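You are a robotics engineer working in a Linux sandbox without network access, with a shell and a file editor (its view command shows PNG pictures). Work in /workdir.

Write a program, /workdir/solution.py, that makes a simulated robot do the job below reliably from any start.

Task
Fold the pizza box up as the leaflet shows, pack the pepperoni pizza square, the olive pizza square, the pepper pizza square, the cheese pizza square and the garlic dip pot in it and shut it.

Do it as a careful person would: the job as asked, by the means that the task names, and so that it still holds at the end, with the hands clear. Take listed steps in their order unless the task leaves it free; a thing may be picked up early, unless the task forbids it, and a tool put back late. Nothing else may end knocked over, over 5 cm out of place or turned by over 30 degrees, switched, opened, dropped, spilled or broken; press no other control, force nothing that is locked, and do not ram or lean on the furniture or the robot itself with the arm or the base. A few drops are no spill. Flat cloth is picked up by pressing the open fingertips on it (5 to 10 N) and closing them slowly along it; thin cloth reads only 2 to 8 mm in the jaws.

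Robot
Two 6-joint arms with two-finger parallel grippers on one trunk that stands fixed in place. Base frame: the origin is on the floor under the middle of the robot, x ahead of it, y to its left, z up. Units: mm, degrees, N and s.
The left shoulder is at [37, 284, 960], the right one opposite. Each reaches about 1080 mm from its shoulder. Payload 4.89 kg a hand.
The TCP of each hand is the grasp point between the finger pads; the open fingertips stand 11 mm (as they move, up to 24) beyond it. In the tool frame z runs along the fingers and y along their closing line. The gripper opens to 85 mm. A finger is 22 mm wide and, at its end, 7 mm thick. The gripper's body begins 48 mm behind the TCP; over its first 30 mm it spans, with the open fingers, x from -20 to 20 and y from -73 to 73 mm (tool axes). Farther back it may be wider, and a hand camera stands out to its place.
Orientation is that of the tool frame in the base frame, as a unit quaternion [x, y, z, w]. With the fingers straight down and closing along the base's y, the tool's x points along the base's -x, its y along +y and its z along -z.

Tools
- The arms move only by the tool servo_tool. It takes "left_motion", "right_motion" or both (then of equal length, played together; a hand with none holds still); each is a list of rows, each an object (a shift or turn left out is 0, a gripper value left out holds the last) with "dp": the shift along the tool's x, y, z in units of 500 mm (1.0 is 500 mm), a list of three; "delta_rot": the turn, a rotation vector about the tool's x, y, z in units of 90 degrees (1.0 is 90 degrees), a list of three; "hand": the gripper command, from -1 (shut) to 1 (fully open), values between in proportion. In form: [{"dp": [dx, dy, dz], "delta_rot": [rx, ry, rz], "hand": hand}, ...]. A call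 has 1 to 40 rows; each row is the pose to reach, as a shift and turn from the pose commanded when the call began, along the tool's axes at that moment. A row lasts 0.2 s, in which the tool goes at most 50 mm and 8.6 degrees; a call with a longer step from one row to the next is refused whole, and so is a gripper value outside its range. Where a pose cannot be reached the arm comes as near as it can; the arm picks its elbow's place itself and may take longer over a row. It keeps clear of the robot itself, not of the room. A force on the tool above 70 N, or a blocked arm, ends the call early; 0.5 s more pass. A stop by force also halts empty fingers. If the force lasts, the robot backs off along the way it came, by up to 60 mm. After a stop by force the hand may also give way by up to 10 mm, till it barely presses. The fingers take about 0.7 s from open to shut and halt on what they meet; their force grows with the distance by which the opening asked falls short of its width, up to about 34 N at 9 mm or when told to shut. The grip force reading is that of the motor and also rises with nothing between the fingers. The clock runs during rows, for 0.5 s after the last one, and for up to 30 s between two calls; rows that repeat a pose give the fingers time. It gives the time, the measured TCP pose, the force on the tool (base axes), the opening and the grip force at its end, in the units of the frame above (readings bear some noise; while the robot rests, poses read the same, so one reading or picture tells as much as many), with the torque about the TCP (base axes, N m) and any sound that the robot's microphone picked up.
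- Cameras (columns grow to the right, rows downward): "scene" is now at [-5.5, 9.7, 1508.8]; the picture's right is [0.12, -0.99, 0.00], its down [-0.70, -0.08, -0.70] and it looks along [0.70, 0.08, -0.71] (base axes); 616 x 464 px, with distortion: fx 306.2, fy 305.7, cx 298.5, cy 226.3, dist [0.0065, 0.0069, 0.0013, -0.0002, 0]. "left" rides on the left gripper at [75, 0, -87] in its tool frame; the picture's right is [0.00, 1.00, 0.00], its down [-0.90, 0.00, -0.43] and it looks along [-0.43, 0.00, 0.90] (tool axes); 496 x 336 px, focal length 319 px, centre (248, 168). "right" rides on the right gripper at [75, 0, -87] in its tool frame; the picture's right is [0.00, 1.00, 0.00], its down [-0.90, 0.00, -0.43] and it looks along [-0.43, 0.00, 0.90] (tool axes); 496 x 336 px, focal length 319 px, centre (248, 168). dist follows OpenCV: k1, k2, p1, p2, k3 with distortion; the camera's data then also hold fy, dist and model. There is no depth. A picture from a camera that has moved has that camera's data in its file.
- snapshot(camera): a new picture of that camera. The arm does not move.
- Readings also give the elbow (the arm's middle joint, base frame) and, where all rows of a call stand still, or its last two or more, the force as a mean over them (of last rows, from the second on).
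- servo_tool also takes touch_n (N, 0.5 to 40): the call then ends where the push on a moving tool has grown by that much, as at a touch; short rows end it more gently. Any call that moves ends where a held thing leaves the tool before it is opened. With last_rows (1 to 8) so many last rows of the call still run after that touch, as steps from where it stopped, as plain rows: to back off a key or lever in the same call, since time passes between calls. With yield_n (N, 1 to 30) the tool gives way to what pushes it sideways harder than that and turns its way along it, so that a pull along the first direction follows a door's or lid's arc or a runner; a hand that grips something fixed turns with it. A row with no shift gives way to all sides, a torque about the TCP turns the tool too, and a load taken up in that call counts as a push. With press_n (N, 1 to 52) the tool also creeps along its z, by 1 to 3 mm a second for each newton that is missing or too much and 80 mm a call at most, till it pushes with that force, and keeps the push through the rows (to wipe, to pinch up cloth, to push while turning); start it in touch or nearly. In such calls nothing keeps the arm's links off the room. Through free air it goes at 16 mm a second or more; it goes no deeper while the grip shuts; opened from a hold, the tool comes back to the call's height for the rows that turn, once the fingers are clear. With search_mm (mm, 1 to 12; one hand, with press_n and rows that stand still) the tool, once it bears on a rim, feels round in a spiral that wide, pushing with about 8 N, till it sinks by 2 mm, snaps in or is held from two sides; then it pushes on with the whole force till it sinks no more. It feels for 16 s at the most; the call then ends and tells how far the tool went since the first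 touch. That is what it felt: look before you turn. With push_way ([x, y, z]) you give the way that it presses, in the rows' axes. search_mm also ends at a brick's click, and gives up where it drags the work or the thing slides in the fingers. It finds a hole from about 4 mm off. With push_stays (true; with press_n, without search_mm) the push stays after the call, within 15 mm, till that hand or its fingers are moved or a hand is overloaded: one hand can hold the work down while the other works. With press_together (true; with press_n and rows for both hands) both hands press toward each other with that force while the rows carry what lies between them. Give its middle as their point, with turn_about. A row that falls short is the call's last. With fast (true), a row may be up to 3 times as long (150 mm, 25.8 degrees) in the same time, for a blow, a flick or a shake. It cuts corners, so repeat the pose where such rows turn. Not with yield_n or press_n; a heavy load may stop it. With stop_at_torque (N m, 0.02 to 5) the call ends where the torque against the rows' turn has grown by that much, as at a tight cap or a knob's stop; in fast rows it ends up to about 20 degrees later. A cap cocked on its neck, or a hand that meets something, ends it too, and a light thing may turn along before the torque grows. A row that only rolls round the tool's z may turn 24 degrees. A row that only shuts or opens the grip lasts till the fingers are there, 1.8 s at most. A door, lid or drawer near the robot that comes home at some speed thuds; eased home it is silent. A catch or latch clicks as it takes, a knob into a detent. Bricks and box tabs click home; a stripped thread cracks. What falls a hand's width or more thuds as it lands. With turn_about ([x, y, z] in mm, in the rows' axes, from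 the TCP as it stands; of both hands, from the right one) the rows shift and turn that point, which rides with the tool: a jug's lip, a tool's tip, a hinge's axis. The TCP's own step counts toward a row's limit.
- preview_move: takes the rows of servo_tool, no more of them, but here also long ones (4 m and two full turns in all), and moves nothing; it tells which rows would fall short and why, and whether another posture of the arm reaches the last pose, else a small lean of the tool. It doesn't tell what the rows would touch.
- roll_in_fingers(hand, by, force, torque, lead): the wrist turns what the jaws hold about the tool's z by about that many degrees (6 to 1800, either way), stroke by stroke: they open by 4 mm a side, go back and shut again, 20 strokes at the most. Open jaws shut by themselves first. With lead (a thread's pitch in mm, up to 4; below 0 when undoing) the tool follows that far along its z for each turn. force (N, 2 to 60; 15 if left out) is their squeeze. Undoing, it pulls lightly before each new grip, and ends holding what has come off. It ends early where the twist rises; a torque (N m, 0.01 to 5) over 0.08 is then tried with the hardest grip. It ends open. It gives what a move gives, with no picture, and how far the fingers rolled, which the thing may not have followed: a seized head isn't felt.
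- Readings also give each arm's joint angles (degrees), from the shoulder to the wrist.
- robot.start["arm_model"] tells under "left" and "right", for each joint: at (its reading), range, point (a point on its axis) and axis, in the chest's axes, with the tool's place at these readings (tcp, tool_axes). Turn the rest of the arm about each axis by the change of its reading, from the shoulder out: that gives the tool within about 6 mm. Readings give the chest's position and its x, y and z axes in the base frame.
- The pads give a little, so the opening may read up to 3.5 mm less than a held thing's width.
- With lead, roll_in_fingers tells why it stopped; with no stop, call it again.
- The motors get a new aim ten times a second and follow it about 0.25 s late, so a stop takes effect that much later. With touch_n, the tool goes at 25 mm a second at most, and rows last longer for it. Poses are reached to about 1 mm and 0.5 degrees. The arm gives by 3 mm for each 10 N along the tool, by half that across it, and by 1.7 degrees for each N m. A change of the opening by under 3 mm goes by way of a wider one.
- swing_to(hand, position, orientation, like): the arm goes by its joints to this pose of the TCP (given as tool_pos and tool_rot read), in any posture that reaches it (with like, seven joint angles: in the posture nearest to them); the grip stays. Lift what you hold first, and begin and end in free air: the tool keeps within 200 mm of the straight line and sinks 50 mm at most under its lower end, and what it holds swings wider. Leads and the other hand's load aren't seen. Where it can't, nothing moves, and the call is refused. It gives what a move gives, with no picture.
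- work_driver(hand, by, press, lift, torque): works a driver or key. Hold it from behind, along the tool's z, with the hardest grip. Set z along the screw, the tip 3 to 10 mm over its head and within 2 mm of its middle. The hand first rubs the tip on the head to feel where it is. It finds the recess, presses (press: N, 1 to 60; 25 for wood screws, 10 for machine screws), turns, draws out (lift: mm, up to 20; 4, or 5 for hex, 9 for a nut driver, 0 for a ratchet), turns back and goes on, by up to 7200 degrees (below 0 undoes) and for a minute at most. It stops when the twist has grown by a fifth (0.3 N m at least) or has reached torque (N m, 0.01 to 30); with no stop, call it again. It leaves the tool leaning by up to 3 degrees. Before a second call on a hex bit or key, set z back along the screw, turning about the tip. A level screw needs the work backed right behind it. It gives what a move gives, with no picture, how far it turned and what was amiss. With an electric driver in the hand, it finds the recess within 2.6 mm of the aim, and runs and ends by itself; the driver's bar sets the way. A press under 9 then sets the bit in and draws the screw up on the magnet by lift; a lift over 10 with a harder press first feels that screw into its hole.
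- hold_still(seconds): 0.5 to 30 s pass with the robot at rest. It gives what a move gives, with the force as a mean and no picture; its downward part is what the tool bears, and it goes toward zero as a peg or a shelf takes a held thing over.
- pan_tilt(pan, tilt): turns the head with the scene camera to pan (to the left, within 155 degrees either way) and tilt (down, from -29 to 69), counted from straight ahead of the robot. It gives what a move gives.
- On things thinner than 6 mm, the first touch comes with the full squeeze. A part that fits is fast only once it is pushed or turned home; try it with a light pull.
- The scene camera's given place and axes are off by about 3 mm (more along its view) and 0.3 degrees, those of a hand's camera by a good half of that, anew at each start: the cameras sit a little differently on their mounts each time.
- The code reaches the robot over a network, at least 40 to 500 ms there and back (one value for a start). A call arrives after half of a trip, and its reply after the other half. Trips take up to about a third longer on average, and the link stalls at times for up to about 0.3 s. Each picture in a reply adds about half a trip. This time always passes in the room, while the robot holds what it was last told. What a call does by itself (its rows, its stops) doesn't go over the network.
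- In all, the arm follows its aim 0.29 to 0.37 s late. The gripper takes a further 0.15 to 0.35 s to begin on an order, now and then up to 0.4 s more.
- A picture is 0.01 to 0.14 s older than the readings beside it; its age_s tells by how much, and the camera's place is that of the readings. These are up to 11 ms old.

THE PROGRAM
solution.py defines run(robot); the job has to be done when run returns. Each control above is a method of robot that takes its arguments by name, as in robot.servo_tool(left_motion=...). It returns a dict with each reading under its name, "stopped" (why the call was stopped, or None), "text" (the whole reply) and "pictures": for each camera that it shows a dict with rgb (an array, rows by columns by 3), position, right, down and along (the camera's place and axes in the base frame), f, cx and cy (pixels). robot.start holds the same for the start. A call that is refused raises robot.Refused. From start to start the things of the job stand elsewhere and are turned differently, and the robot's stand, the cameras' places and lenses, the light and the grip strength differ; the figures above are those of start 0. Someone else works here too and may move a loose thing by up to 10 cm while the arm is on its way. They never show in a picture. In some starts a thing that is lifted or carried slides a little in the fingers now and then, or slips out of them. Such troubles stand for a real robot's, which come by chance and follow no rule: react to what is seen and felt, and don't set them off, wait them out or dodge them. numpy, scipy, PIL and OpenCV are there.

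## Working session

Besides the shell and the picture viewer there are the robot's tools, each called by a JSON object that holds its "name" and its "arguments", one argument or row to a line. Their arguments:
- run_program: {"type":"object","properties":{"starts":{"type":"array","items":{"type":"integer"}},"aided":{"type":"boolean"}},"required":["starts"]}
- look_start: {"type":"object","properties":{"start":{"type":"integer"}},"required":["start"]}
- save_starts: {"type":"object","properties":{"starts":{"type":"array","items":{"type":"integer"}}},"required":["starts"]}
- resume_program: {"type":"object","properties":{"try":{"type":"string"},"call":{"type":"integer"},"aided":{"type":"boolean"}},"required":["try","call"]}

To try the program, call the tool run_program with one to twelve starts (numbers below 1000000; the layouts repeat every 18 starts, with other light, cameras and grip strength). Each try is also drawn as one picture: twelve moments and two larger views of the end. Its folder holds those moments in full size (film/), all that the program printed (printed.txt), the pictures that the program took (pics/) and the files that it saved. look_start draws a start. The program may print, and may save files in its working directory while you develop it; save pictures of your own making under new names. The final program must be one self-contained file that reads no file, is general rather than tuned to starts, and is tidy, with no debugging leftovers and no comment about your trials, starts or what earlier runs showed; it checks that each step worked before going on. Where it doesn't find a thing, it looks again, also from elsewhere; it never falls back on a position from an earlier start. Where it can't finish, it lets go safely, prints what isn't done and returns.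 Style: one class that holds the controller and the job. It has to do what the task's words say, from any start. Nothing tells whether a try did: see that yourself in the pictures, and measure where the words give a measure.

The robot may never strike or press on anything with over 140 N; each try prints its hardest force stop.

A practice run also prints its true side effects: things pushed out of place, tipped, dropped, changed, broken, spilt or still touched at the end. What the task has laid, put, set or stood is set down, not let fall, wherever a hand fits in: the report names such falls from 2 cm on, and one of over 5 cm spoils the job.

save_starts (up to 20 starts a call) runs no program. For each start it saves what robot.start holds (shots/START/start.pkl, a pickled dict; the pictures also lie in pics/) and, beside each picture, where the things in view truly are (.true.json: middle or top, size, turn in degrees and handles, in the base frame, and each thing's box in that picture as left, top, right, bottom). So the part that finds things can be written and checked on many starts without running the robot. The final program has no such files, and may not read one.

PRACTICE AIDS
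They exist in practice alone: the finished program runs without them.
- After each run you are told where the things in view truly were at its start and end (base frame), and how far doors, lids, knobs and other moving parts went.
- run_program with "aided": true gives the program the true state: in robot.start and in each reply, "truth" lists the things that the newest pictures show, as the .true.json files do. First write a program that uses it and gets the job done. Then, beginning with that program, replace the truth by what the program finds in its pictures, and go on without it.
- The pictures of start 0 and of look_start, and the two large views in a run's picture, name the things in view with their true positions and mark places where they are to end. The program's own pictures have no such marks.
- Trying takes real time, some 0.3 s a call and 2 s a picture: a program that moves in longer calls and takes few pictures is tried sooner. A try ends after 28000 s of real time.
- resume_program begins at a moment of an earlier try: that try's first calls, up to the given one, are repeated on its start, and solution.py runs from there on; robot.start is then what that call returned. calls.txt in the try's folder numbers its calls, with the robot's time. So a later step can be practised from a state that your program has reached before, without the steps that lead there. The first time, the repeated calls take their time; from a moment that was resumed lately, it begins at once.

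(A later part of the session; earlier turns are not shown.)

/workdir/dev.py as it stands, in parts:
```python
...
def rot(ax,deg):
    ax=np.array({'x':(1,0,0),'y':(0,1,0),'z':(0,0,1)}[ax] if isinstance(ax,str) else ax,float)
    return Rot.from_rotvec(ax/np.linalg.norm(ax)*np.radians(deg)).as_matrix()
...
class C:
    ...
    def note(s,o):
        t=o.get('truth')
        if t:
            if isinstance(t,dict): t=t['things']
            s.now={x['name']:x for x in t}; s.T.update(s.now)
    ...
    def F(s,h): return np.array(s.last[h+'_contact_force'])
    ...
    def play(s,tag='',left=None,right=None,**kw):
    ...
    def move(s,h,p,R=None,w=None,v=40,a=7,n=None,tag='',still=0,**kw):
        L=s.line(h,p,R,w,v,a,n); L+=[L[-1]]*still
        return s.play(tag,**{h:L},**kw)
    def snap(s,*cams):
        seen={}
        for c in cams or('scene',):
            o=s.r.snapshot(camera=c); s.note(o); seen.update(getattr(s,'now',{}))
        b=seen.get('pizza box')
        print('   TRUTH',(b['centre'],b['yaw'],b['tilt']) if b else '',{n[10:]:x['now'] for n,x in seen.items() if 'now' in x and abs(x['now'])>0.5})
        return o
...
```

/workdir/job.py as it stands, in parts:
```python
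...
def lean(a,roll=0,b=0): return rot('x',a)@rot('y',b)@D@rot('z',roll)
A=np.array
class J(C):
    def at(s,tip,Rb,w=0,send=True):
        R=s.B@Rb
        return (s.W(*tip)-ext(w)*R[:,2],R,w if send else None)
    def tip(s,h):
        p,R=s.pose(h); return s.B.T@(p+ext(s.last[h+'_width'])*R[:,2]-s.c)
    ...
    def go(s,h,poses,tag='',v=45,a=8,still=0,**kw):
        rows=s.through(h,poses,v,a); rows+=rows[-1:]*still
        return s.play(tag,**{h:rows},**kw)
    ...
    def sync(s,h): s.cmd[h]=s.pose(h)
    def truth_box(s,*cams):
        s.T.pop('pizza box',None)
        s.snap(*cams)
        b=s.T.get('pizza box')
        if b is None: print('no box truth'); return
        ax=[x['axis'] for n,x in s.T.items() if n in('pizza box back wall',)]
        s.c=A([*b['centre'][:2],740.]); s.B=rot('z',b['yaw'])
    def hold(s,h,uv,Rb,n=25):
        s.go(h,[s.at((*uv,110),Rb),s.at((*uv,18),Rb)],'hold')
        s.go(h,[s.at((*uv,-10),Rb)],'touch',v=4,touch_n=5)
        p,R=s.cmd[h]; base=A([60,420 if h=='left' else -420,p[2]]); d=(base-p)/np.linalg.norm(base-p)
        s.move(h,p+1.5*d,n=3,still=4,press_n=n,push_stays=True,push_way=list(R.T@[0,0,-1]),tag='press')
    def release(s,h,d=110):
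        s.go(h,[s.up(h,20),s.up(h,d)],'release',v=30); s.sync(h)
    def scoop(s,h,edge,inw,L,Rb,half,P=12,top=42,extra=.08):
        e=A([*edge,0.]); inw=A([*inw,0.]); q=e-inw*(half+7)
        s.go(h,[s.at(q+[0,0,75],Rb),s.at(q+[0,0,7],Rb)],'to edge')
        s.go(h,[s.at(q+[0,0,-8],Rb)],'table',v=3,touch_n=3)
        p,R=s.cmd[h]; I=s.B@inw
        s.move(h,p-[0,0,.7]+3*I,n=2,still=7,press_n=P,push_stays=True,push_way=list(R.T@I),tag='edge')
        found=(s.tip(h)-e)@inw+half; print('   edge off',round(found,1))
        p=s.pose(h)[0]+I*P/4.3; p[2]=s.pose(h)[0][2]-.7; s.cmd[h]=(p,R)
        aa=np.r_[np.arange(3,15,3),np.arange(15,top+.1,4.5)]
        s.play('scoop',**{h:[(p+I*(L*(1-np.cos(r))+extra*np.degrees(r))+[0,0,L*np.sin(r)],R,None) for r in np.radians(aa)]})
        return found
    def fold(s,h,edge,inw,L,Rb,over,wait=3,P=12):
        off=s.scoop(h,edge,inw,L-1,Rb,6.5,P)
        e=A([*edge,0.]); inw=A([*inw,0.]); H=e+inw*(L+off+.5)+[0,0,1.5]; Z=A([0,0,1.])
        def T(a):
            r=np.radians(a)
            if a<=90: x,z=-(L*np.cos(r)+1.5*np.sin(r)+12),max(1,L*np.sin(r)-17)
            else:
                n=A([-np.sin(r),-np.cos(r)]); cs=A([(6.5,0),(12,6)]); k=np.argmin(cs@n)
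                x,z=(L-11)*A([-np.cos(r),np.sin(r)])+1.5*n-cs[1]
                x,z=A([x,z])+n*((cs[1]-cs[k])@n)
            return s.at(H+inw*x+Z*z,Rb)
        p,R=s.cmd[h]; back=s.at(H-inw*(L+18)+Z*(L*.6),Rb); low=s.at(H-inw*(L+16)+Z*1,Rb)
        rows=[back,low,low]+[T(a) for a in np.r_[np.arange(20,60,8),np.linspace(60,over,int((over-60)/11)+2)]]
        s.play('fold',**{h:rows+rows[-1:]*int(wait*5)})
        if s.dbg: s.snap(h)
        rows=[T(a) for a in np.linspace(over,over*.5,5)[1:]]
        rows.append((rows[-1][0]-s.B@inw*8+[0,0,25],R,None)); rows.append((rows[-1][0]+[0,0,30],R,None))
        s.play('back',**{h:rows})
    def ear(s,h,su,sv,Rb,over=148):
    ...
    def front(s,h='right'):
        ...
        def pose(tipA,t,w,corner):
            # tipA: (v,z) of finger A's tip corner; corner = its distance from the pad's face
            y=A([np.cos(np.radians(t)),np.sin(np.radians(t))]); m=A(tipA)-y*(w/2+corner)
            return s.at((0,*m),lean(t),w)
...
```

```bash
cd /workdir && ls runs && cat runs/014_start7/calls.txt && cat runs/014_start7/printed.txt | head -120
```

```text
002_start0
003_start0
004_start0
005_start0
006_start0
007_start0
008_start0
009_start0
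010_start0
011_start0
012_start0
013_start7
014_start7
1 4.1 s servo_tool
2 6.1 s servo_tool
3 8.6 s servo_tool
4 12.4 s servo_tool
5 14.4 s servo_tool
6 17.4 s servo_tool
7 20.6 s servo_tool
8 28.1 s servo_tool
9 28.7 s snapshot
10 31.3 s servo_tool
11 34.2 s servo_tool
12 36.1 s servo_tool
13 39.0 s servo_tool
14 43.1 s servo_tool
15 50.3 s servo_tool
16 50.9 s snapshot
17 53.5 s servo_tool
18 54.0 s snapshot
19 61.3 s servo_tool
20 63.4 s servo_tool
21 69.0 s servo_tool
22 71.3 s servo_tool
23 73.0 s servo_tool
24 73.4 s snapshot
25 74.1 s snapshot
26 76.2 s servo_tool
27 79.7 s servo_tool
28 84.7 s servo_tool
29 86.6 s servo_tool
30 89.1 s servo_tool
31 95.4 s servo_tool
32 97.5 s servo_tool
33 103.4 s servo_tool
34 105.4 s servo_tool
35 105.9 s snapshot
36 106.6 s snapshot
37 107.3 s snapshot
12 to edge l at[-158.6   14.8   32.1] e[-0.6 -0.2  1.1] F[0.  0.3 0.2] w0 oF[-4.7 -1.2 23.4] 
14 table l at[-158.2   14.3   24. ] e[-0.2 -0.7  8. ] F[0.8 0.  0.4] w0 oF[-4.  -1.2 24. ] TOUCH
17 edge l at[-149.3   14.9   23.9] e[6.  0.5 0.7] F[-10.2   1.2   4.4] w0 oF[-0.4 -0.6 24. ] 
   edge off 1.4
21 scoop l at[-134.3   15.1   55.2] e[-3.2  0.2  0.6] F[-14.2   1.    5. ] w0 oF[ 6.   0.5 24.4] 
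28 fold l at[-82.6  13.9  46.5] e[-0.5 -1.1 -0.8] F[-2.3 -0.6  2.3] w0 oF[ 4.6 -0.1 24.8] 
   TRUTH ([743.0, 178.0, 741.0], 5.0, 0) {'left side': 131.8}
31 back l at[-134.8   15.4  108.1] e[-0.   0.4  0.4] F[ 0.4 -0.   0. ] w0 oF[ 4.2 -1.  24.8] 
34 to edge l at[158.4  13.5  32.2] e[ 0.4 -1.5  1.2] F[ 0.4 -0.3  0.6] w0 oF[ 4.  -0.4 24.1] 
36 table l at[158.9  13.6  23.9] e[ 0.9 -1.4  7.9] F[-0.8 -0.6  1.4] w0 oF[ 4.9 -0.5 25.4] TOUCH
39 edge l at[149.6  15.2  24.4] e[-6.4  1.5  1.6] F[ 9.4  1.7 -0.4] w0 oF[-1.8 -0.9 26.1] 
   edge off 1.1
43 scoop l at[130.5  15.   55.5] e[-0.9 -0.2  0.4] F[ 0.2 -0.5  0. ] w0 oF[-3.3 -1.4 24.4] 
50 fold l at[81.  14.6 61.1] e[-1.5 -0.4 13.8] F[-10.    3.7  24.9] w0 oF[-0.9 -1.1 22.9] 
   TRUTH ([740.0, 178.0, 741.0], 5.0, 0) {'right side': 120.6, 'left side': 75.3}
54 back l at[133.3  14.2 104.9] e[-1.7 -0.8 -2.8] F[-0.1 -0.8 -0.3] w0 oF[-5.4 -1.6 24.6] 
   TRUTH ([740.0, 178.0, 741.0], 5.0, 0) {'right side': 63.2, 'left side': 75.3}
61 ear l at[62.5 71.6 29.9] e[-1.6 -0.7 -0.4] F[ 0.1 -0.2 -0.1] w0 oF[-3.8 -1.  25.3] 
63 ear back l at[ 67.1 126.2 111.6] e[-1.2 -1.6 -1.6] F[0.4 0.4 0. ] w0 oF[-3.7 -1.1 25.5] 
69 ear l at[-65.2  71.9  29. ] e[-1.1 -0.5 -1.3] F[1.1 0.  0.8] w0 oF[-4.  -1.4 25. ] 
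71 ear back l at[-71.5 127.5 109.7] e[-3.2 -0.4 -3.5] F[-0.2 -0.1 -0.3] w0 oF[-4.5 -1.1 24.9] 
73  l at[ -2.7 150.1 184.9] e[-2.7  0.1  0.9] F[-0.8 -0.  -0.1] w0 oF[-3.8 -1.5 25.4] 
   TRUTH ([740.0, 178.0, 741.0], 5.0, 0) {'left side': 73.9, 'right side': 55.4, 'left back ear': 78.7}
76 release r at[ -2.2 -27.8  93.6] e[-1.2  0.8 -6.8] F[-0.3  0.   0.2] w0 oF[0.8 0.4 0.3] 
80  r at[  -4.  -165.9  134.2] e[ 1.  -1.   1.2] F[-0.  -0.5  0.4] w0 oF[-0.3  0.4 -0.5] 
85 hold l at[-0.1 51.3 38.4] e[-0.1 -1.9 -2.2] F[ 0.3  1.2 -0.3] w0 oF[-0.4 -0.1  0.1] 
87 touch l at[ 0.5 52.  29.1] e[ 0.5 -1.3 16.5] F[0.8 0.2 0. ] w0 oF[-0.2 -0.4  0.2] TOUCH
89 press l at[ 0.1 52.  28.6] e[ 1.1 -0.5 -0.5] F[-3.2 -1.9 23.9] w0 oF[-0.2  0.5  0.3] 
95 ear r at[ 60.6 -78.   28.8] e[ 1.5 -0.8 -0.5] F[-1.   0.7  0.9] w0 oF[-5.1  2.4 25.6] 
98 ear back r at[  64.1 -135.6  113.6] e[ 0.8 -2.9  1.4] F[-0.3 -0.2 -0.2] w0 oF[-5.3  2.  24. ] 
103 ear r at[-62.8 -74.   30.4] e[ 1.3 -1.7  0.1] F[ 0.  -0.7  0.5] w0 oF[-4.5  1.4 26.2] 
105 ear back r at[ -70.8 -131.7  115.5] e[-2.5 -3.9  2.3] F[-0.4 -0.4 -0.2] w0 oF[-2.5  2.4 26. ] 
   TRUTH ([737.0, 180.0, 741.0], 4.0, 0) {'left front ear': 72.5, 'left back ear': 78.6, 'right back ear': 78.1, 'left side': 75.0, 'right side': 52.3, 'right front ear': -1.4}
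```

View /workdir/start0/pics/000_scene.png

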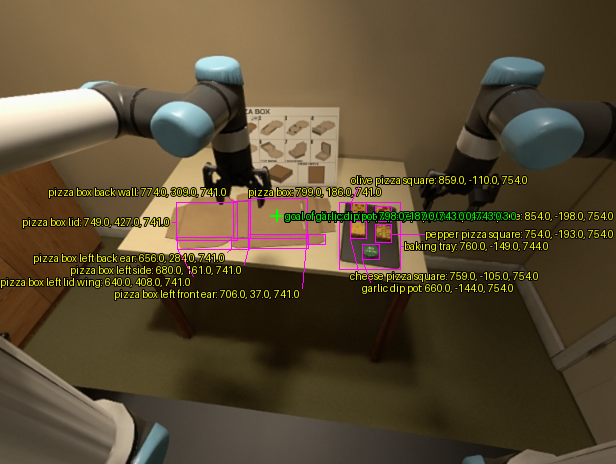

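```bash
cd /workdir && ls runs/014_start7 runs/014_start7/pics runs/014_start7/film v | head -120; cat shots/7/pics/*scene.true.json | head -c 6000
```

```text
runs/014_start7:
calls.txt
film
film.png
pics
printed.txt
solution.py

runs/014_start7/film:
00_0s.png
01_6s.png
02_17s.png
03_28s.png
04_43s.png
05_50s.png
06_69s.png
07_74s.png
08_87s.png
09_95s.png
10_107s.png
11_108s.png

runs/014_start7/pics:
013_left.json
013_left.png
023_left.json
023_left.png
025_left.json
025_left.png
033_left.json
033_left.png
034_scene.json
034_scene.png
048_left.json
048_left.png
049_right.json
049_right.png
050_scene.json
050_scene.png

v:
a.png
all0.png
all1.png
b.png
c.png
s0.png
{"time_s": 0.0, "things": [{"name": "pizza box", "centre": [740.0, 178.0, 741.0], "size": [193.0, 203.0, 3.0], "yaw": 5.0, "tilt": 0, "foot_top_z": [740.0, 743.0], "box": [230, 219, 283, 256]}, {"name": "pepperoni pizza square", "centre": [740.0, -124.0, 754.0], "size": [52.0, 66.0, 20.0], "yaw": -89.0, "tilt": 0, "foot_top_z": [744.0, 763.0], "box": [325, 229, 339, 243]}, {"name": "pizza box inside", "top": [739.0, 180.0, 743.0], "size": [166.0, 166.0], "yaw": 5.0}, {"name": "olive pizza square", "centre": [738.0, -212.0, 754.0], "size": [52.0, 66.0, 20.0], "yaw": -94.0, "tilt": 0, "foot_top_z": [744.0, 763.0], "box": [346, 229, 361, 244]}, {"name": "pepper pizza square", "centre": [840.0, -127.0, 754.0], "size": [52.0, 66.0, 20.0], "yaw": -96.0, "tilt": 0, "foot_top_z": [744.0, 763.0], "box": [325, 212, 337, 225]}, {"name": "cheese pizza square", "centre": [837.0, -215.0, 754.0], "size": [52.0, 66.0, 20.0], "yaw": -90.0, "tilt": 0, "foot_top_z": [744.0, 763.0], "box": [344, 213, 358, 226]}, {"name": "garlic dip pot", "centre": [936.0, -174.0, 754.0], "size": [50.0, 50.0, 20.0], "yaw": -92.0, "tilt": 0, "foot_top_z":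 [744.0, 764.0], "box": [335, 200, 345, 210]}, {"name": "pizza box left side", "centre": [619.0, 168.0, 741.0], "moves": "turns", "axis": [-0.08, 1.0, 0.0], "pivot": [643.0, 170.0, 741.0], "now": 0.0, "shut_open": [90.0, 0.0], "box": [230, 252, 283, 266]}, {"name": "pizza box left back ear", "centre": [609.0, 293.0, 741.0], "handles": [[617.0, 314.0, 741.0]], "moves": "turns", "axis": [1.0, 0.08, 0.0], "pivot": [611.0, 266.0, 741.0], "now": 0.0, "shut_open": [90.0, 0.0], "box": [215, 256, 231, 266]}, {"name": "pizza box left front ear", "centre": [630.0, 41.0, 741.0], "handles": [[642.0, 19.0, 741.0]], "moves": "turns", "axis": [-1.0, -0.08, 0.0], "pivot": [627.0, 70.0, 741.0], "now": -0.0, "shut_open": [90.0, 0.0], "box": [282, 252, 298, 262]}, {"name": "pizza box back wall", "centre": [729.0, 303.0, 741.0], "moves": "turns", "axis": [1.0, 0.08, 0.0], "pivot": [731.0, 279.0, 741.0], "now": -0.0, "shut_open": [90.0, 0.0], "box": [217, 221, 235, 256]}, {"name": "pizza box front wall", "centre": [750.0, 53.0, 741.0], "moves": "turns", "axis": [-1.0, -0.08, 0.0], "pivot": [748.0, 77.0, 741.0], "now": -0.0, "shut_open": [90.0, 0.0], "box": [282, 219, 296, 253]}, {"name": "pizza box wall top", "centre": [752.0, 25.0, 741.0], "moves": "turns", "axis": [-1.0, -0.08, 0.0], "pivot": [752.0, 29.0, 741.0], "now": 0.0, "shut_open": [90.0, 0.0], "box": [294, 219, 298, 252]}, {"name": "pizza box left lid wing", "centre": [608.0, 417.0, 741.0], "handles": [[594.0, 427.0, 741.0]], "moves": "turns", "axis": [-0.08, 1.0, 0.0], "pivot": [627.0, 416.0, 741.0], "now": 0.0, "shut_open": [90.0, 0.0], "box": [168, 255, 216, 266]}, {"name": "pizza box inner wall", "centre": [755.0, -1.0, 741.0], "handles": [[756.0, -17.0, 741.0]], "moves": "turns", "axis": [-1.0, -0.08, 0.0], "pivot": [753.0, 22.0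, 741.0], "now": 0.0, "shut_open": [90.0, 0.0], "box": [294, 219, 309, 252]}, {"name": "pizza box lid", "centre": [719.0, 423.0, 741.0], "moves": "turns", "axis": [1.0, 0.08, 0.0], "pivot": [727.0, 327.0, 741.0], "now": 0.0, "shut_open": [90.0, 0.0], "box": [166, 222, 225, 258]}]}
```

View /workdir/runs/014_start7/film.png

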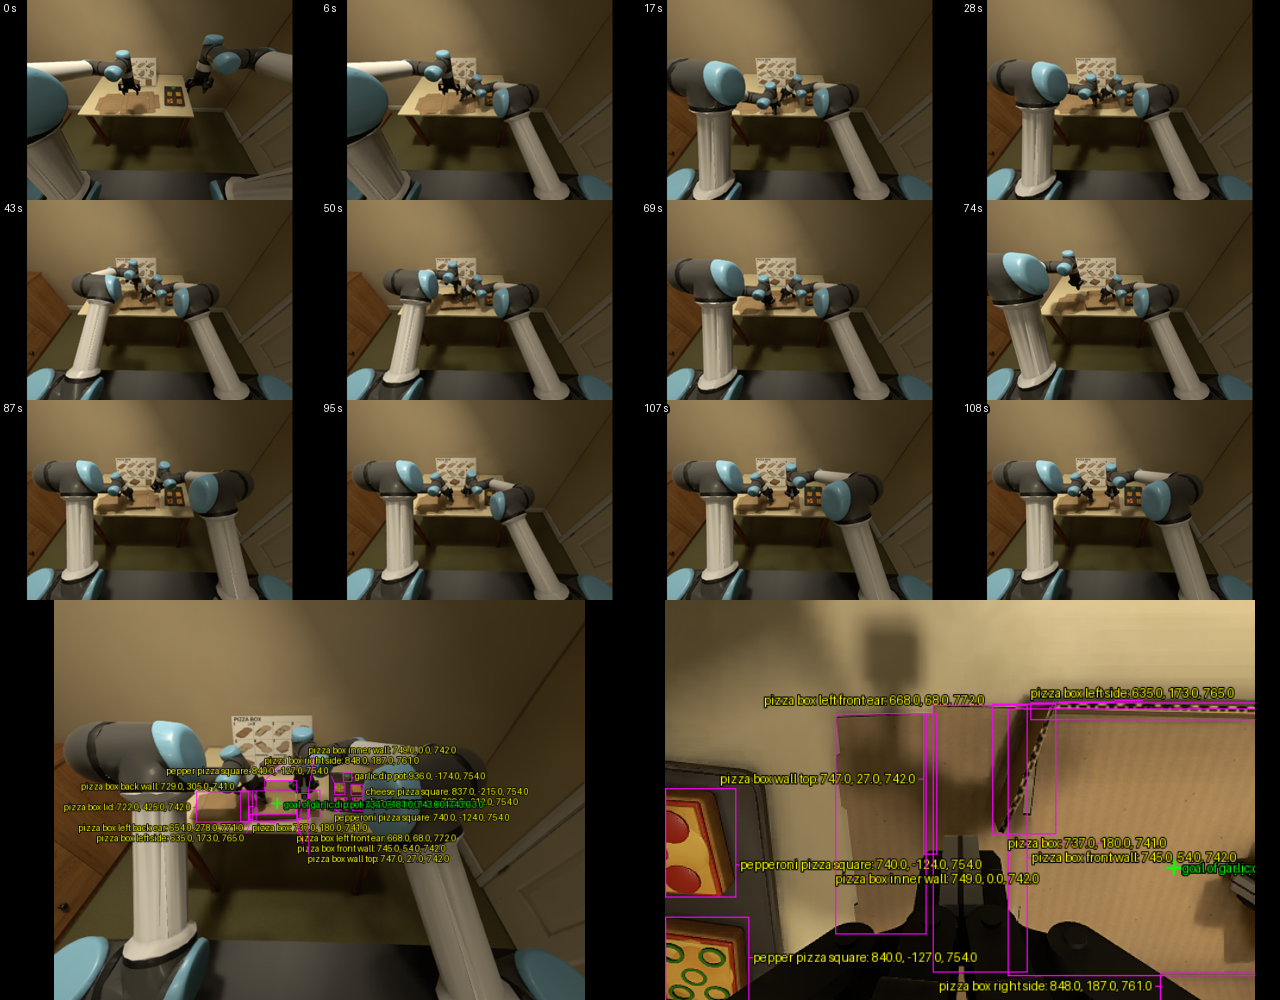

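```bash
cd /workdir && ls pics start0/pics; ls runs/002_start0/pics runs/003_start0/pics
```

```text
pics:

start0/pics:
000_left.json
000_left.png
000_right.json
000_right.png
000_scene.json
000_scene.png
runs/002_start0/pics:
000_left.json
000_left.png
000_right.json
000_right.png
000_scene.json
000_scene.png
003_left.json
003_left.png
006_left.json
006_left.png
008_left.json
008_left.png
011_left.json
011_left.png
014_left.json
014_left.png
016_left.json
016_left.png
020_left.json
020_left.png
023_left.json
023_left.png
025_left.json
025_left.png
026_scene.json
026_scene.png
027_right.json
027_right.png

runs/003_start0/pics:
000_left.json
000_left.png
000_right.json
000_right.png
000_scene.json
000_scene.png
013_left.json
013_left.png
014_scene.json
014_scene.png
025_left.json
025_left.png
027_right.json
027_right.png
028_scene.json
028_scene.png
```

```bash
cd /workdir && python - <<'E'
s=open('job.py').read()
old=s[s.index("    def scoop("):s.index("    def fold(")]
new='''    def scoop(s,h,edge,inw,L,Rb,half,P=14,top=42,extra=.08):
        e=A([*edge,0.]); inw=A([*inw,0.]); q=e-inw*(half+7); I=s.B@inw
        for k in range(3):
            s.go(h,[s.at(q+[0,0,75 if k==0 else 45],Rb),s.at(q+[0,0,7],Rb)],'to edge')
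            s.go(h,[s.at(q+[0,0,-8],Rb)],'table',v=3,touch_n=3)
            p,R=s.cmd[h]
            s.move(h,p-[0,0,.7]+3*I,n=2,still=6,press_n=P-2,push_stays=True,push_way=list(R.T@I),tag='edge')
            found=(s.tip(h)-e)@inw+half; F=-s.F(h)@I; print('   edge off',round(found,1),round(F,1))
            p=s.pose(h)[0]+I*F/4.3; p[2]=s.pose(h)[0][2]-.7; s.cmd[h]=(p,R)
            p=p+I*(P-F)/4.3
            aa=np.r_[0,0,np.arange(3,15,4),np.arange(15,top+.1,5.4)]
            s.play('scoop',**{h:[(p+I*(L*(1-np.cos(r))+extra*np.degrees(r))+[0,0,L*np.sin(r)],R,None) for r in np.radians(aa)]})
            if -s.F(h)@I>2.5: break
            P+=2
        return found
'''
s=s.replace(old,new).replace("wait=3,P=12)","wait=3,P=14)")
open('job.py','w').write(s)
E
cat > solution.py <<'E'
import sys; sys.path.insert(0,'/workdir')
from job import *
def run(robot):
    c=J(robot); c.c=A([742,178,740.]); c.B=rot('z',5); c.dbg=True
    c.cmd['right']=(c.cmd['right'][0]-[0,0,8],c.cmd['right'][1])
    c.fold('left',(144.5,15),(-1,0),48,lean(0,90),134)
    c.c=A([740.5,178,740.])
    c.ear('left',1,1,lean(0)); c.ear('left',-1,1,lean(0))
    c.go('left',[c.at((0,150,160),lean(0))]); c.snap('left')
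    c.release('right',80); c.go('right',[c.at((0,-160,110),lean(12,0,-12))])
    c.hold('left',(0,45),lean(-20,90))
    c.ear('right',1,-1,lean(12,0,-12)); c.ear('right',-1,-1,lean(0))
    c.go('right',[c.at((0,-215,90),lean(0))])
    c.truth_box('left','right')
    c.front()
E
```

```text
(no output)
```

{"name": "resume_program", "arguments": {
  "try": "014_start7",
  "call": 10,
  "aided": true
}}

```text
start 7: the program ran to its end; ended at 170 s after 55 calls; force stops 0; side effects: pizza box is still touched; picture: runs/015_start7/film.png
truly, at the start (base frame, mm): pizza box middle [740.0, 178.0, 741.0], turned 5.0 degrees; pepperoni pizza square middle [740.0, -124.0, 754.0], turned -89.0 degrees; pizza box inside top [739.0, 180.0, 743.0], turned 5.0 degrees; olive pizza square middle [738.0, -212.0, 754.0], turned -94.0 degrees; pepper pizza square middle [840.0, -127.0, 754.0], turned -96.0 degrees; cheese pizza square middle [837.0, -215.0, 754.0], turned -90.0 degrees; garlic dip pot middle [936.0, -174.0, 754.0], turned -92.0 degrees; pizza box left side middle [619.0, 168.0, 741.0], turned to 0.0 degrees (shut 90.0, open 0.0); pizza box left back ear middle [609.0, 293.0, 741.0], turned to 0.0 degrees (shut 90.0, open 0.0); pizza box left front ear middle [630.0, 41.0, 741.0], turned to -0.0 degrees (shut 90.0, open 0.0); pizza box back wall middle [729.0, 303.0, 741.0], turned to -0.0 degrees (shut 90.0, open 0.0); pizza box front wall middle [750.0, 53.0, 741.0], turned to -0.0 degrees (shut 90.0, open 0.0); pizza box wall top middle [752.0, 25.0, 741.0], turned to 0.0 degrees (shut 90.0, open 0.0); pizza box left lid wing middle [608.0, 417.0, 741.0], turned to 0.0 degrees (shut 90.0, open 0.0); pizza box inner wall middle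 [755.0, -1.0, 741.0], turned to 0.0 degrees (shut 90.0, open 0.0); pizza box lid middle [719.0, 423.0, 741.0], turned to 0.0 degrees (shut 90.0, open 0.0)
truly, at the end (base frame, mm): pizza box middle [740.0, 180.0, 741.0], turned 5.0 degrees; pepperoni pizza square middle [740.0, -124.0, 754.0], turned -89.0 degrees; pizza box inside top [740.0, 182.0, 743.0], turned 5.0 degrees; pepper pizza square middle [840.0, -127.0, 754.0], turned -96.0 degrees; garlic dip pot middle [936.0, -174.0, 754.0], turned -92.0 degrees; pizza box back wall middle [728.0, 305.0, 741.0], turned to 0.2 degrees (shut 90.0, open 0.0); pizza box left back ear middle [652.0, 276.0, 772.0], turned to 79.4 degrees (shut 90.0, open 0.0); pizza box right back ear middle [817.0, 291.0, 776.0], turned to 79.9 degrees (shut 90.0, open 0.0); pizza box left side middle [637.0, 171.0, 765.0], turned to 72.5 degrees (shut 90.0, open 0.0); pizza box right side middle [849.0, 190.0, 762.0], turned to 57.1 degrees (shut 90.0, open 0.0); pizza box left front ear middle [674.0, 71.0, 773.0], turned to 81.3 degrees (shut 90.0, open 0.0); pizza box front wall middle [752.0, 55.0, 742.0], turned to 0.6 degrees (shut 90.0, open 0.0); pizza box wall top middle [754.0, 28.0, 742.0], turned to -0.3 degrees (shut 90.0, open 0.0); pizza box inner wall middle [757.0, 1.0, 742.0], turned to -0.9 degrees (shut 90.0, open 0.0); pizza box right front ear middle [861.0, 64.0, 761.0], turned to -1.4 degrees (shut 90.0, open 0.0); pizza box lid middle [717.0, 425.0, 742.0], turned to -0.2 degrees (shut 90.0, open 0.0)
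truly, parts that move: pizza box left side turns from 90 (shut) to 0 (open) degrees: 0 at the start, 0 to 131.8 on the way, 72.5 at the end; pizza box left back ear turns from 90 (shut) to 0 (open) degrees: 0 at the start, 0 to 147.4 on the way, 79.4 at the end; pizza box left front ear turns from 90 (shut) to 0 (open) degrees: -0 at the start, -0 to 150.4 on the way, 81.3 at the end; pizza box back wall turns from 90 (shut) to 0 (open) degrees: -0 at the start, -0 to 0.2 on the way, 0.2 at the end; pizza box front wall turns from 90 (shut) to 0 (open) degrees: -0 at the start, -0 to 1.1 on the way, 0.6 at the end; pizza box wall top turns from 90 (shut) to 0 (open) degrees: 0 at the start, -0.7 to 0 on the way, -0.3 at the end; pizza box left lid wing turns from 90 (shut) to 0 (open) degrees: 0 at the start, 0 to 0 on the way, 0 at the end; pizza box inner wall turns from 90 (shut) to 0 (open) degrees: 0 at the start, -0.9 to 0 on the way, -0.9 at the end
 -8.8  3.1] w0 oF[-0.3 -1.1 25.2] 
   edge off 0.1 8.8
136 scoop r at[  -0.7 -174.    86.4] e[-0.9  1.  -1.7] F[ 0.3 -0.4 -0.9] w0 oF[-1.   0.2 25.3] 
139 to edge r at[  -2.3 -211.7   31.7] e[-2.3  2.8  0.7] F[-0.3  0.1 -0.1] w0 oF[-0.5 -0.3 24.6] 
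141 table r at[  -0.3 -212.6   23.9] e[-0.3  1.9  7.9] F[-0.3 -0.7  1.7] w0 oF[-1.2  0.4 25.3] TOUCH
143 edge r at[  -0.3 -206.2   23.9] e[0.  3.3 1.2] F[ -1.8 -10.6   2.9] w0 oF[-0.4  1.  25.7] 
   edge off 1.2 10.6
147 scoop r at[  -0.  -174.9   88.7] e[ 0.2 -1.4  0.6] F[-1.   0.9 -0.6] w0 oF[-0.5  1.1 25.7] 
   TRUTH ([740.0, 180.0, 741.0], 5.0, 0) {'inner wall': -0.9, 'left back ear': 79.4, 'front wall': 0.6, 'right back ear': 79.9, 'left side': 72.6, 'left front ear': 81.3, 'right side': 57.0}
153 raise r at[  -0.8 -116.5  107.9] e[-0.8  0.8  0.3] F[0.  0.5 0.3] w0 oF[-1.7  1.4 26.6] 
   TRUTH ([740.0, 180.0, 741.0], 5.0, 0) {'left back ear': 79.4, 'right back ear': 79.9, 'front wall': 0.6, 'left front ear': 81.3, 'left side': 72.6, 'right side': 57.0, 'inner wall': -0.9}
156 over r at[ -0.4 -95.   60.2] e[-0.4  0.  -0.2] F[-0.2 -1.2 -0.6] w55 oF[ 0.3  0.7 25.3] 
   TRUTH ([740.0, 180.0, 741.0], 5.0, 0) {'front wall': 0.6, 'left front ear': 81.3, 'left back ear': 79.4, 'right back ear': 79.9, 'inner wall': -0.9, 'left side': 72.6, 'right side': 57.1}
159 down r at[  0.4 -91.2  48.1] e[ 0.4 -0.6 -0.7] F[-0.4  0.4 -0.2] w35 oF[-0.1  0.9 24.5] 
   TRUTH ([740.0, 180.0, 741.0], 5.0, 0) {'front wall': 0.6, 'left front ear': 81.3, 'left back ear': 79.4, 'inner wall': -0.9, 'right back ear': 79.9, 'left side': 72.5, 'right front ear': -1.4}
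162 down r at[ -0.3 -97.9  41.4] e[-0.3 -2.3  1. ] F[-0.1  0.2  0.8] w15 oF[-0.4  0.6 24.9] 
   TRUTH ([740.0, 180.0, 741.0], 5.0, 0) {'front wall': 0.6, 'left front ear': 81.3, 'inner wall': -0.9, 'left back ear': 79.4, 'right back ear': 79.9, 'right front ear': -1.4, 'left side': 72.5}
165 pinch r at[  0.8 -98.3  40.2] e[ 0.8 -1.4  0.2] F[-0.6 -0.  -0.2] w0 oF[-0.2  0.2 25.4] 
head pan, tilt: [1.2, 43.8]
   TRUTH ([740.0, 180.0, 741.0], 5.0, 0) {'front wall': 0.6, 'left front ear': 81.3, 'inner wall': -0.9, 'left back ear': 79.4, 'right back ear': 79.9, 'right front ear': -1.4, 'left side': 72.5}
169 open r at[ -0.3 -98.8 130.9] e[-0.3 -1.9  0.9] F[ 0.3 -0.1 -0.5] w45 oF[-0.4  1.1 23.6] 
   TRUTH ([740.0, 180.0, 741.0], 5.0, 0) {'left back ear': 79.4, 'right back ear': 79.9, 'left side': 72.5, 'right side': 57.1, 'left front ear': 81.3, 'front wall': 0.6, 'inner wall': -0.9}
```

```bash
cd /workdir && head -62 runs/015_start7/printed.txt | cut -c1-170; ls runs/015_start7/pics
```

```text
34 to edge l at[157.9  13.1  31.8] e[-0.1 -1.9  0.8] F[ 0.3  0.8 -0.6] w0 oF[ 3.8  0.3 25.2] 
36 table l at[158.8  14.1  23.8] e[ 0.8 -0.9  7.8] F[ 1.2 -0.5  2.1] w0 oF[ 3.2  1.7 25.4] TOUCH
39 edge l at[149.2  14.3  23.9] e[-6.4  0.2  1.4] F[ 9.5 -0.3  0.4] w0 oF[ 0.3 -0.7 25.3] 
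   edge off 1.5 9.5
43 scoop l at[129.7  14.2  55.4] e[-0.8 -0.1  0.8] F[ 0.8 -0.3  0.3] w0 oF[-4.  -0.8 24.5] 
44 to edge l at[157.9  14.5  29.7] e[-0.1 -0.5 -1.3] F[-1.  -0.7 -0.7] w0 oF[-4.7 -1.1 25.7] 
46 table l at[157.6  14.7  23.9] e[-0.4 -0.3  7.9] F[0.9 0.6 1.8] w0 oF[-3.7 -2.  25.4] TOUCH
49 edge l at[152.1  15.6  26.8] e[-2.3  1.   4.1] F[13.4  1.1  3.4] w0 oF[-5.7 -1.  26.2] 
   edge off -1.4 13.4
52 scoop l at[132.1  15.4  53.7] e[-0.8 -0.2 -3.8] F[ 4.2  1.3 -1.9] w0 oF[-5.6 -1.9 25.3] 
59 fold l at[85.3 14.5 47.5] e[ 0.3 -0.5  0.2] F[ 2.5 -1.7  4.4] w0 oF[-4.3 -2.  26.3] 
   TRUTH ([739.0, 178.0, 741.0], 5.0, 0) {'right side': 126.4, 'left side': 75.2}
62 back l at[136.8  15.7 104.4] e[-0.8  0.7 -3.3] F[-0.1 -0.5 -0.4] w0 oF[-4.5 -1.1 24.1] 
70 ear l at[63.4 70.1 26.8] e[-0.7 -2.2 -3.5] F[-1.5  0.6  3.4] w0 oF[-4.5 -2.  23.7] 
72 ear back l at[ 67.4 126.6 111.7] e[-0.9 -1.3 -1.5] F[-0.5 -0.4 -0.1] w0 oF[-2.8 -1.2 24.5] 
77 ear l at[-65.9  71.5  28.1] e[-1.8 -0.8 -2.2] F[ 0.4  0.1 -0.6] w0 oF[-4.1 -2.3 24.9] 
79 ear back l at[-67.7 127.9 110.4] e[ 0.6  0.  -2.8] F[-1.1  0.3  0.2] w0 oF[-2.6 -1.4 24.8] 
81  l at[ -2.  149.8 179.6] e[-2.  -0.2 -4.4] F[ 0.2 -1.7 -0.1] w0 oF[-3.4 -0.6 24.9] 
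   TRUTH ([740.0, 178.0, 741.0], 5.0, 0) {'left side': 73.1, 'right side': 59.8, 'left back ear': 79.5, 'right back ear': 80.0}
84 release r at[  2.3 -27.6  92.8] e[-0.8  1.6 -7.6] F[-1.  -0.6 -1.1] w0 oF[ 0.3 -1.  -0.5] 
87  r at[  -8.4 -165.   133.1] e[-3.4 -0.1  0.1] F[ 0.1 -1.   0.3] w0 oF[-0.5  0.2 -0.9] 
92 hold l at[ 0.9 51.5 40.5] e[ 0.9 -1.7 -0.1] F[-0.5 -0.5  0. ] w0 oF[-0.3 -0.4  0.2] 
94 touch l at[ 0.1 52.1 29.2] e[ 0.1 -1.1 16.6] F[0.5 0.1 0.2] w0 oF[-0.1 -0.4 -0.1] TOUCH
97 press l at[-0.1 52.  28.4] e[ 1.3 -0.6 -0.7] F[-3.4 -3.6 24.4] w0 oF[ 0.2 -0.2 -0.6] 
103 ear r at[ 55.6 -76.7  28.9] e[-3.5  0.5 -0.4] F[ 0.  -0.8 -0.4] w0 oF[ 0.  -3.2 26.9] 
105 ear back r at[  57.7 -133.2  113.3] e[-5.6 -0.5  1.1] F[0.2 0.3 0.2] w0 oF[ 0.1 -3.  24.9] 
111 ear r at[-67.3 -70.4  28.8] e[-3.2  1.9 -1.5] F[ 0.4 -0.   0. ] w0 oF[-0.9 -3.2 25.2] 
113 ear back r at[ -74.2 -127.3  109.9] e[-5.9  0.6 -3.3] F[0.5 1.1 0. ] w0 oF[-0.5 -2.9 24.1] 
115  r at[  -7.5 -216.4  110.3] e[-7.5 -1.4 -3.7] F[ 0.4  0.9 -0.3] w0 oF[-0.5 -2.6 25. ] 
   TRUTH ([740.0, 179.0, 741.0], 5.0, 0) {'left back ear': 79.4, 'right back ear': 79.9, 'left side': 72.6, 'right side': 57.0, 'left front ear': 81.4}
119 to edge r at[  -6.3 -215.8   30.4] e[-6.3 -1.3 -0.6] F[ 0.6 -0.2 -0.3] w0 oF[-1.7 -3.1 26.4] 
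120 table r at[  -4.9 -214.1   24.3] e[-4.9  0.4  8.3] F[ 0.3 -0.6 -0.4] w0 oF[-0.1 -2.9 25. ] TOUCH
123 edge r at[  -4.7 -207.9   23.9] e[0.2 3.1 0.2] F[-0.4 -7.   1.2] w0 oF[-0.  -2.5 25.4] 
   edge off -0.4 7.0
126 scoop r at[  -4.9 -177.4   88.2] e[-0.1 -1.4  0.1] F[0.7 0.5 1.2] w0 oF[-1.3 -1.5 24.5] 
129 to edge r at[   0.1 -213.3   31.4] e[0.1 1.2 0.4] F[ 0.5 -0.7 -0.8] w0 oF[-0.4 -2.1 25.8] 
130 table r at[  -0.7 -214.9   24. ] e[-0.7 -0.4  8. ] F[-0.2  0.5  0. ] w0 oF[-1.4 -1.7 24.5] TOUCH
133 edge r at[   0.2 -207.3   23.9] e[0.9 4.6 0.6] F[ 0.  -8.8  3.1] w0 oF[-0.3 -1.1 25.2] 
   edge off 0.1 8.8
136 scoop r at[  -0.7 -174.    86.4] e[-0.9  1.  -1.7] F[ 0.3 -0.4 -0.9] w0 oF[-1.   0.2 25.3] 
139 to edge r at[  -2.3 -211.7   31.7] e[-2.3  2.8  0.7] F[-0.3  0.1 -0.1] w0 oF[-0.5 -0.3 24.6] 
141 table r at[  -0.3 -212.6   23.9] e[-0.3  1.9  7.9] F[-0.3 -0.7  1.7] w0 oF[-1.2  0.4 25.3] TOUCH
143 edge r at[  -0.3 -206.2   23.9] e[0.  3.3 1.2] F[ -1.8 -10.6   2.9] w0 oF[-0.4  1.  25.7] 
   edge off 1.2 10.6
147 scoop r at[  -0.  -174.9   88.7] e[ 0.2 -1.4  0.6] F[-1.   0.9 -0.6] w0 oF[-0.5  1.1 25.7] 
   TRUTH ([740.0, 180.0, 741.0], 5.0, 0) {'inner wall': -0.9, 'left back ear': 79.4, 'front wall': 0.6, 'right back ear': 79.9, 'left side': 72.6, 'left front ear': 81.3,
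153 raise r at[  -0.8 -116.5  107.9] e[-0.8  0.8  0.3] F[0.  0.5 0.3] w0 oF[-1.7  1.4 26.6] 
   TRUTH ([740.0, 180.0, 741.0], 5.0, 0) {'left back ear': 79.4, 'right back ear': 79.9, 'front wall': 0.6, 'left front ear': 81.3, 'left side': 72.6, 'right side': 57.0,
156 over r at[ -0.4 -95.   60.2] e[-0.4  0.  -0.2] F[-0.2 -1.2 -0.6] w55 oF[ 0.3  0.7 25.3] 
   TRUTH ([740.0, 180.0, 741.0], 5.0, 0) {'front wall': 0.6, 'left front ear': 81.3, 'left back ear': 79.4, 'right back ear': 79.9, 'inner wall': -0.9, 'left side': 72.6,
159 down r at[  0.4 -91.2  48.1] e[ 0.4 -0.6 -0.7] F[-0.4  0.4 -0.2] w35 oF[-0.1  0.9 24.5] 
   TRUTH ([740.0, 180.0, 741.0], 5.0, 0) {'front wall': 0.6, 'left front ear': 81.3, 'left back ear': 79.4, 'inner wall': -0.9, 'right back ear': 79.9, 'left side': 72.5,
162 down r at[ -0.3 -97.9  41.4] e[-0.3 -2.3  1. ] F[-0.1  0.2  0.8] w15 oF[-0.4  0.6 24.9] 
   TRUTH ([740.0, 180.0, 741.0], 5.0, 0) {'front wall': 0.6, 'left front ear': 81.3, 'inner wall': -0.9, 'left back ear': 79.4, 'right back ear': 79.9, 'right front ear':
165 pinch r at[  0.8 -98.3  40.2] e[ 0.8 -1.4  0.2] F[-0.6 -0.  -0.2] w0 oF[-0.2  0.2 25.4] 
head pan, tilt: [1.2, 43.8]
   TRUTH ([740.0, 180.0, 741.0], 5.0, 0) {'front wall': 0.6, 'left front ear': 81.3, 'inner wall': -0.9, 'left back ear': 79.4, 'right back ear': 79.9, 'right front ear':
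169 open r at[ -0.3 -98.8 130.9] e[-0.3 -1.9  0.9] F[ 0.3 -0.1 -0.5] w45 oF[-0.4  1.1 23.6] 
   TRUTH ([740.0, 180.0, 741.0], 5.0, 0) {'left back ear': 79.4, 'right back ear': 79.9, 'left side': 72.5, 'right side': 57.1, 'left front ear': 81.3, 'front wall': 0.6,
029_left.json
029_left.png
038_left.json
038_left.png
053_left.json
053_left.png
054_right.json
054_right.png
072_left.json
072_left.png
074_left.json
074_left.png
077_left.json
077_left.png
079_left.json
079_left.png
081_left.json
081_left.png
084_left.json
084_left.png
086_left.json
086_left.png
087_right.json
087_right.png
```

```bash
cd /workdir && sed -n 26,38p runs/015_start7/calls.txt; cat > solution.py <<'E'
import sys; sys.path.insert(0,'/workdir')
from job import *
def run(robot):
    c=J(robot); c.c=A([740,179.5,740.]); c.B=rot('z',5); c.v=False; h='right'
    I=c.B@[0,1,0]
    def ang():
        o=robot.snapshot(camera='left'); c.note(o)
        return [c.now.get('pizza box '+n,{}).get('now') for n in('front wall','wall top','inner wall')]
    for name,Rb,w,dv,dz,P in (('back',lean(0),0,-6.5,0,10),('pad',lean(6),60,30,3.8,10),('pad',lean(6),60,30,3.8,18)):
        q=A([0,-201+dv-7,dz])
        c.go(h,[c.at(q+[0,0,40],Rb,w),c.at(q+[0,0,7],Rb,w)],still=2)
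        c.go(h,[c.at(q+[0,0,-8],Rb,w)],v=3,touch_n=3)
        p,R=c.cmd[h]
        c.move(h,p-[0,0,1.5]+3*I,n=2,still=6,press_n=P,push_stays=True,push_way=list(R.T@I))
        p0=c.pose(h)[0]; print(name,P,c.tip(h),c.B.T@c.F(h),c.last['right_width'],ang())
        p=c.cmd[h][0]
        for z in (2,4,7,11,16,22,30):
            c.move(h,p+[0,0,z]+I*(z*z/190+.07*z),n=1)
            print('  ',z,c.B.T@(c.pose(h)[0]-p0),c.B.T@c.F(h),ang())
        c.move(h,c.cmd[h][0]-I*25+[0,0,10]); c.sync(h)
E
```

```text
26 81.2 s servo_tool
27 81.9 s snapshot
28 83.9 s servo_tool
29 87.4 s servo_tool
30 92.3 s servo_tool
31 94.2 s servo_tool
32 96.7 s servo_tool
33 102.9 s servo_tool
34 105.1 s servo_tool
35 110.8 s servo_tool
36 112.8 s servo_tool
37 115.3 s servo_tool
38 115.9 s snapshot
```

{"name": "resume_program", "arguments": {
  "try": "015_start7",
  "call": 37,
  "aided": true
}}

```text
start 7: the program ran to its end; ended at 185 s after 57 calls; force stops 0; side effects: pizza box is still touched; picture: runs/016_start7/film.png
truly, at the start (base frame, mm): pizza box middle [740.0, 178.0, 741.0], turned 5.0 degrees; pepperoni pizza square middle [740.0, -124.0, 754.0], turned -89.0 degrees; pizza box inside top [739.0, 180.0, 743.0], turned 5.0 degrees; olive pizza square middle [738.0, -212.0, 754.0], turned -94.0 degrees; pepper pizza square middle [840.0, -127.0, 754.0], turned -96.0 degrees; cheese pizza square middle [837.0, -215.0, 754.0], turned -90.0 degrees; garlic dip pot middle [936.0, -174.0, 754.0], turned -92.0 degrees; pizza box left side middle [619.0, 168.0, 741.0], turned to 0.0 degrees (shut 90.0, open 0.0); pizza box left back ear middle [609.0, 293.0, 741.0], turned to 0.0 degrees (shut 90.0, open 0.0); pizza box left front ear middle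 [630.0, 41.0, 741.0], turned to -0.0 degrees (shut 90.0, open 0.0); pizza box back wall middle [729.0, 303.0, 741.0], turned to -0.0 degrees (shut 90.0, open 0.0); pizza box front wall middle [750.0, 53.0, 741.0], turned to -0.0 degrees (shut 90.0, open 0.0); pizza box wall top middle [752.0, 25.0, 741.0], turned to 0.0 degrees (shut 90.0, open 0.0); pizza box left lid wing middle [608.0, 417.0, 741.0], turned to 0.0 degrees (shut 90.0, open 0.0); pizza box inner wall middle [755.0, -1.0, 741.0], turned to 0.0 degrees (shut 90.0, open 0.0); pizza box lid middle [719.0, 423.0, 741.0], turned to 0.0 degrees (shut 90.0, open 0.0)
truly, at the end (base frame, mm): pizza box middle [740.0, 183.0, 741.0], turned 6.0 degrees; pepperoni pizza square middle [740.0, -124.0, 754.0], turned -89.0 degrees; pizza box inside top [740.0, 185.0, 743.0], turned 6.0 degrees; olive pizza square middle [738.0, -212.0, 754.0], turned -94.0 degrees; pepper pizza square middle [840.0, -127.0, 754.0], turned -96.0 degrees; cheese pizza square middle [837.0, -215.0, 754.0], turned -90.0 degrees; garlic dip pot middle [936.0, -174.0, 754.0], turned -92.0 degrees; pizza box inner wall middle [758.0, 4.0, 742.0], turned to -0.6 degrees (shut 90.0, open 0.0); pizza box wall top middle [755.0, 31.0, 742.0], turned to -0.8 degrees (shut 90.0, open 0.0); pizza box back wall middle [728.0, 309.0, 741.0], turned to 0.2 degrees (shut 90.0, open 0.0); pizza box front wall middle [752.0, 58.0, 742.0], turned to 0.8 degrees (shut 90.0, open 0.0); pizza box left back ear middle [652.0, 279.0, 772.0], turned to 79.4 degrees (shut 90.0, open 0.0); pizza box left front ear middle [674.0, 74.0, 773.0], turned to 81.3 degrees (shut 90.0, open 0.0); pizza box left side middle [637.0, 173.0, 765.0], turned to 72.5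 degrees (shut 90.0, open 0.0); pizza box right side middle [849.0, 194.0, 762.0], turned to 57.1 degrees (shut 90.0, open 0.0); pizza box right front ear middle [862.0, 67.0, 761.0], turned to -1.4 degrees (shut 90.0, open 0.0)
truly, parts that move: pizza box left side turns from 90 (shut) to 0 (open) degrees: 0 at the start, 0 to 75.8 on the way, 72.5 at the end; pizza box left back ear turns from 90 (shut) to 0 (open) degrees: 0 at the start, 0 to 147.4 on the way, 79.4 at the end; pizza box left front ear turns from 90 (shut) to 0 (open) degrees: -0 at the start, -0 to 150.4 on the way, 81.3 at the end; pizza box back wall turns from 90 (shut) to 0 (open) degrees: -0 at the start, -0 to 0.2 on the way, 0.2 at the end; pizza box front wall turns from 90 (shut) to 0 (open) degrees: -0 at the start, -0 to 5.6 on the way, 0.8 at the end; pizza box wall top turns from 90 (shut) to 0 (open) degrees: 0 at the start, -0.8 to 14.3 on the way, -0.8 at the end; pizza box left lid wing turns from 90 (shut) to 0 (open) degrees: 0 at the start, 0 to 0 on the way, 0 at the end; pizza box inner wall turns from 90 (shut) to 0 (open) degrees: 0 at the start, -0.6 to 13.8 on the way, -0.6 at the end
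back 10 [   3.3 -207.9   -0.1] [-1.2 -9.6  3.9] 0.0 [0.0, -0.0, -0.0]
   2 [0.1 0.5 0. ] [-0.8 -9.4  2. ] [0.0, -0.0, -0.0]
   4 [0.2 1.1 0.8] [ -0.3 -11.5  -1. ] [0.4, 0.1, 0.0]
   7 [0.3 1.6 3.6] [ 1.5 -9.3  0.1] [1.1, 1.1, 1.0]
   11 [0.3 2.1 8.1] [ 2.8 -8.5  1. ] [2.3, 2.5, 2.3]
   16 [ 0.   3.5 14. ] [-0.8 -9.2  0.7] [3.4, 4.9, 4.5]
   22 [ 0.1  5.  20. ] [ -1.8 -12.    1.3] [4.4, 7.7, 7.3]
   30 [ 0.5  8.3 28.6] [-2.3 -9.6  1. ] [5.6, 12.1, 11.2]
pad 10 [   2.6 -169.1    3.5] [ -1.9 -11.5   2.8] 62.7 [0.6, -0.6, -0.4]
   2 [0.  0.1 0.1] [ -1.3 -11.1   1.1] [0.6, -0.5, -0.4]
   4 [0.1 0.3 1.3] [ -1.  -11.    0.2] [0.6, 0.4, 0.3]
   7 [0.  0.5 5.5] [ -1.4 -10.6   1. ] [1.3, 2.0, 1.8]
   11 [-0.   1.  10.1] [  0.8 -10.7   0.4] [2.4, 3.6, 3.3]
   16 [-0.1  2.2 14.8] [  2.  -10.    0.8] [3.3, 5.6, 5.3]
   22 [ 0.1  3.5 20.3] [ -1.6 -11.    0.9] [4.5, 7.7, 7.2]
   30 [-0.   6.6 28.8] [-0.7 -8.6  1.1] [5.6, 12.0, 11.1]
pad 18 [   0.2 -166.9    3.2] [ -0.5 -17.    2.5] 63.6 [0.5, -0.6, -0.4]
   2 [ 0.4 -0.1  0.9] [ -2.2 -16.   -0.5] [0.5, -0.1, -0.2]
   4 [0.5 0.4 2.8] [  0.4 -16.6   0.7] [0.5, 0.9, 0.9]
   7 [0.4 0.7 6.5] [ -0.7 -15.9   1.1] [0.4, 3.1, 3.1]
   11 [ 0.1  1.5 11.8] [ -0.3 -14.7   2.5] [1.3, 5.3, 5.2]
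   16 [ 0.3  2.7 16.4] [ -3.  -13.8   2.6] [1.4, 8.2, 8.0]
   22 [ 0.3  5.1 23. ] [ -0.5 -13.7   2.4] [2.3, 11.3, 11.2]
   30 [ 0.2  8.5 31.3] [  0.3 -12.7   3.3] [4.7, 14.3, 13.8]
```

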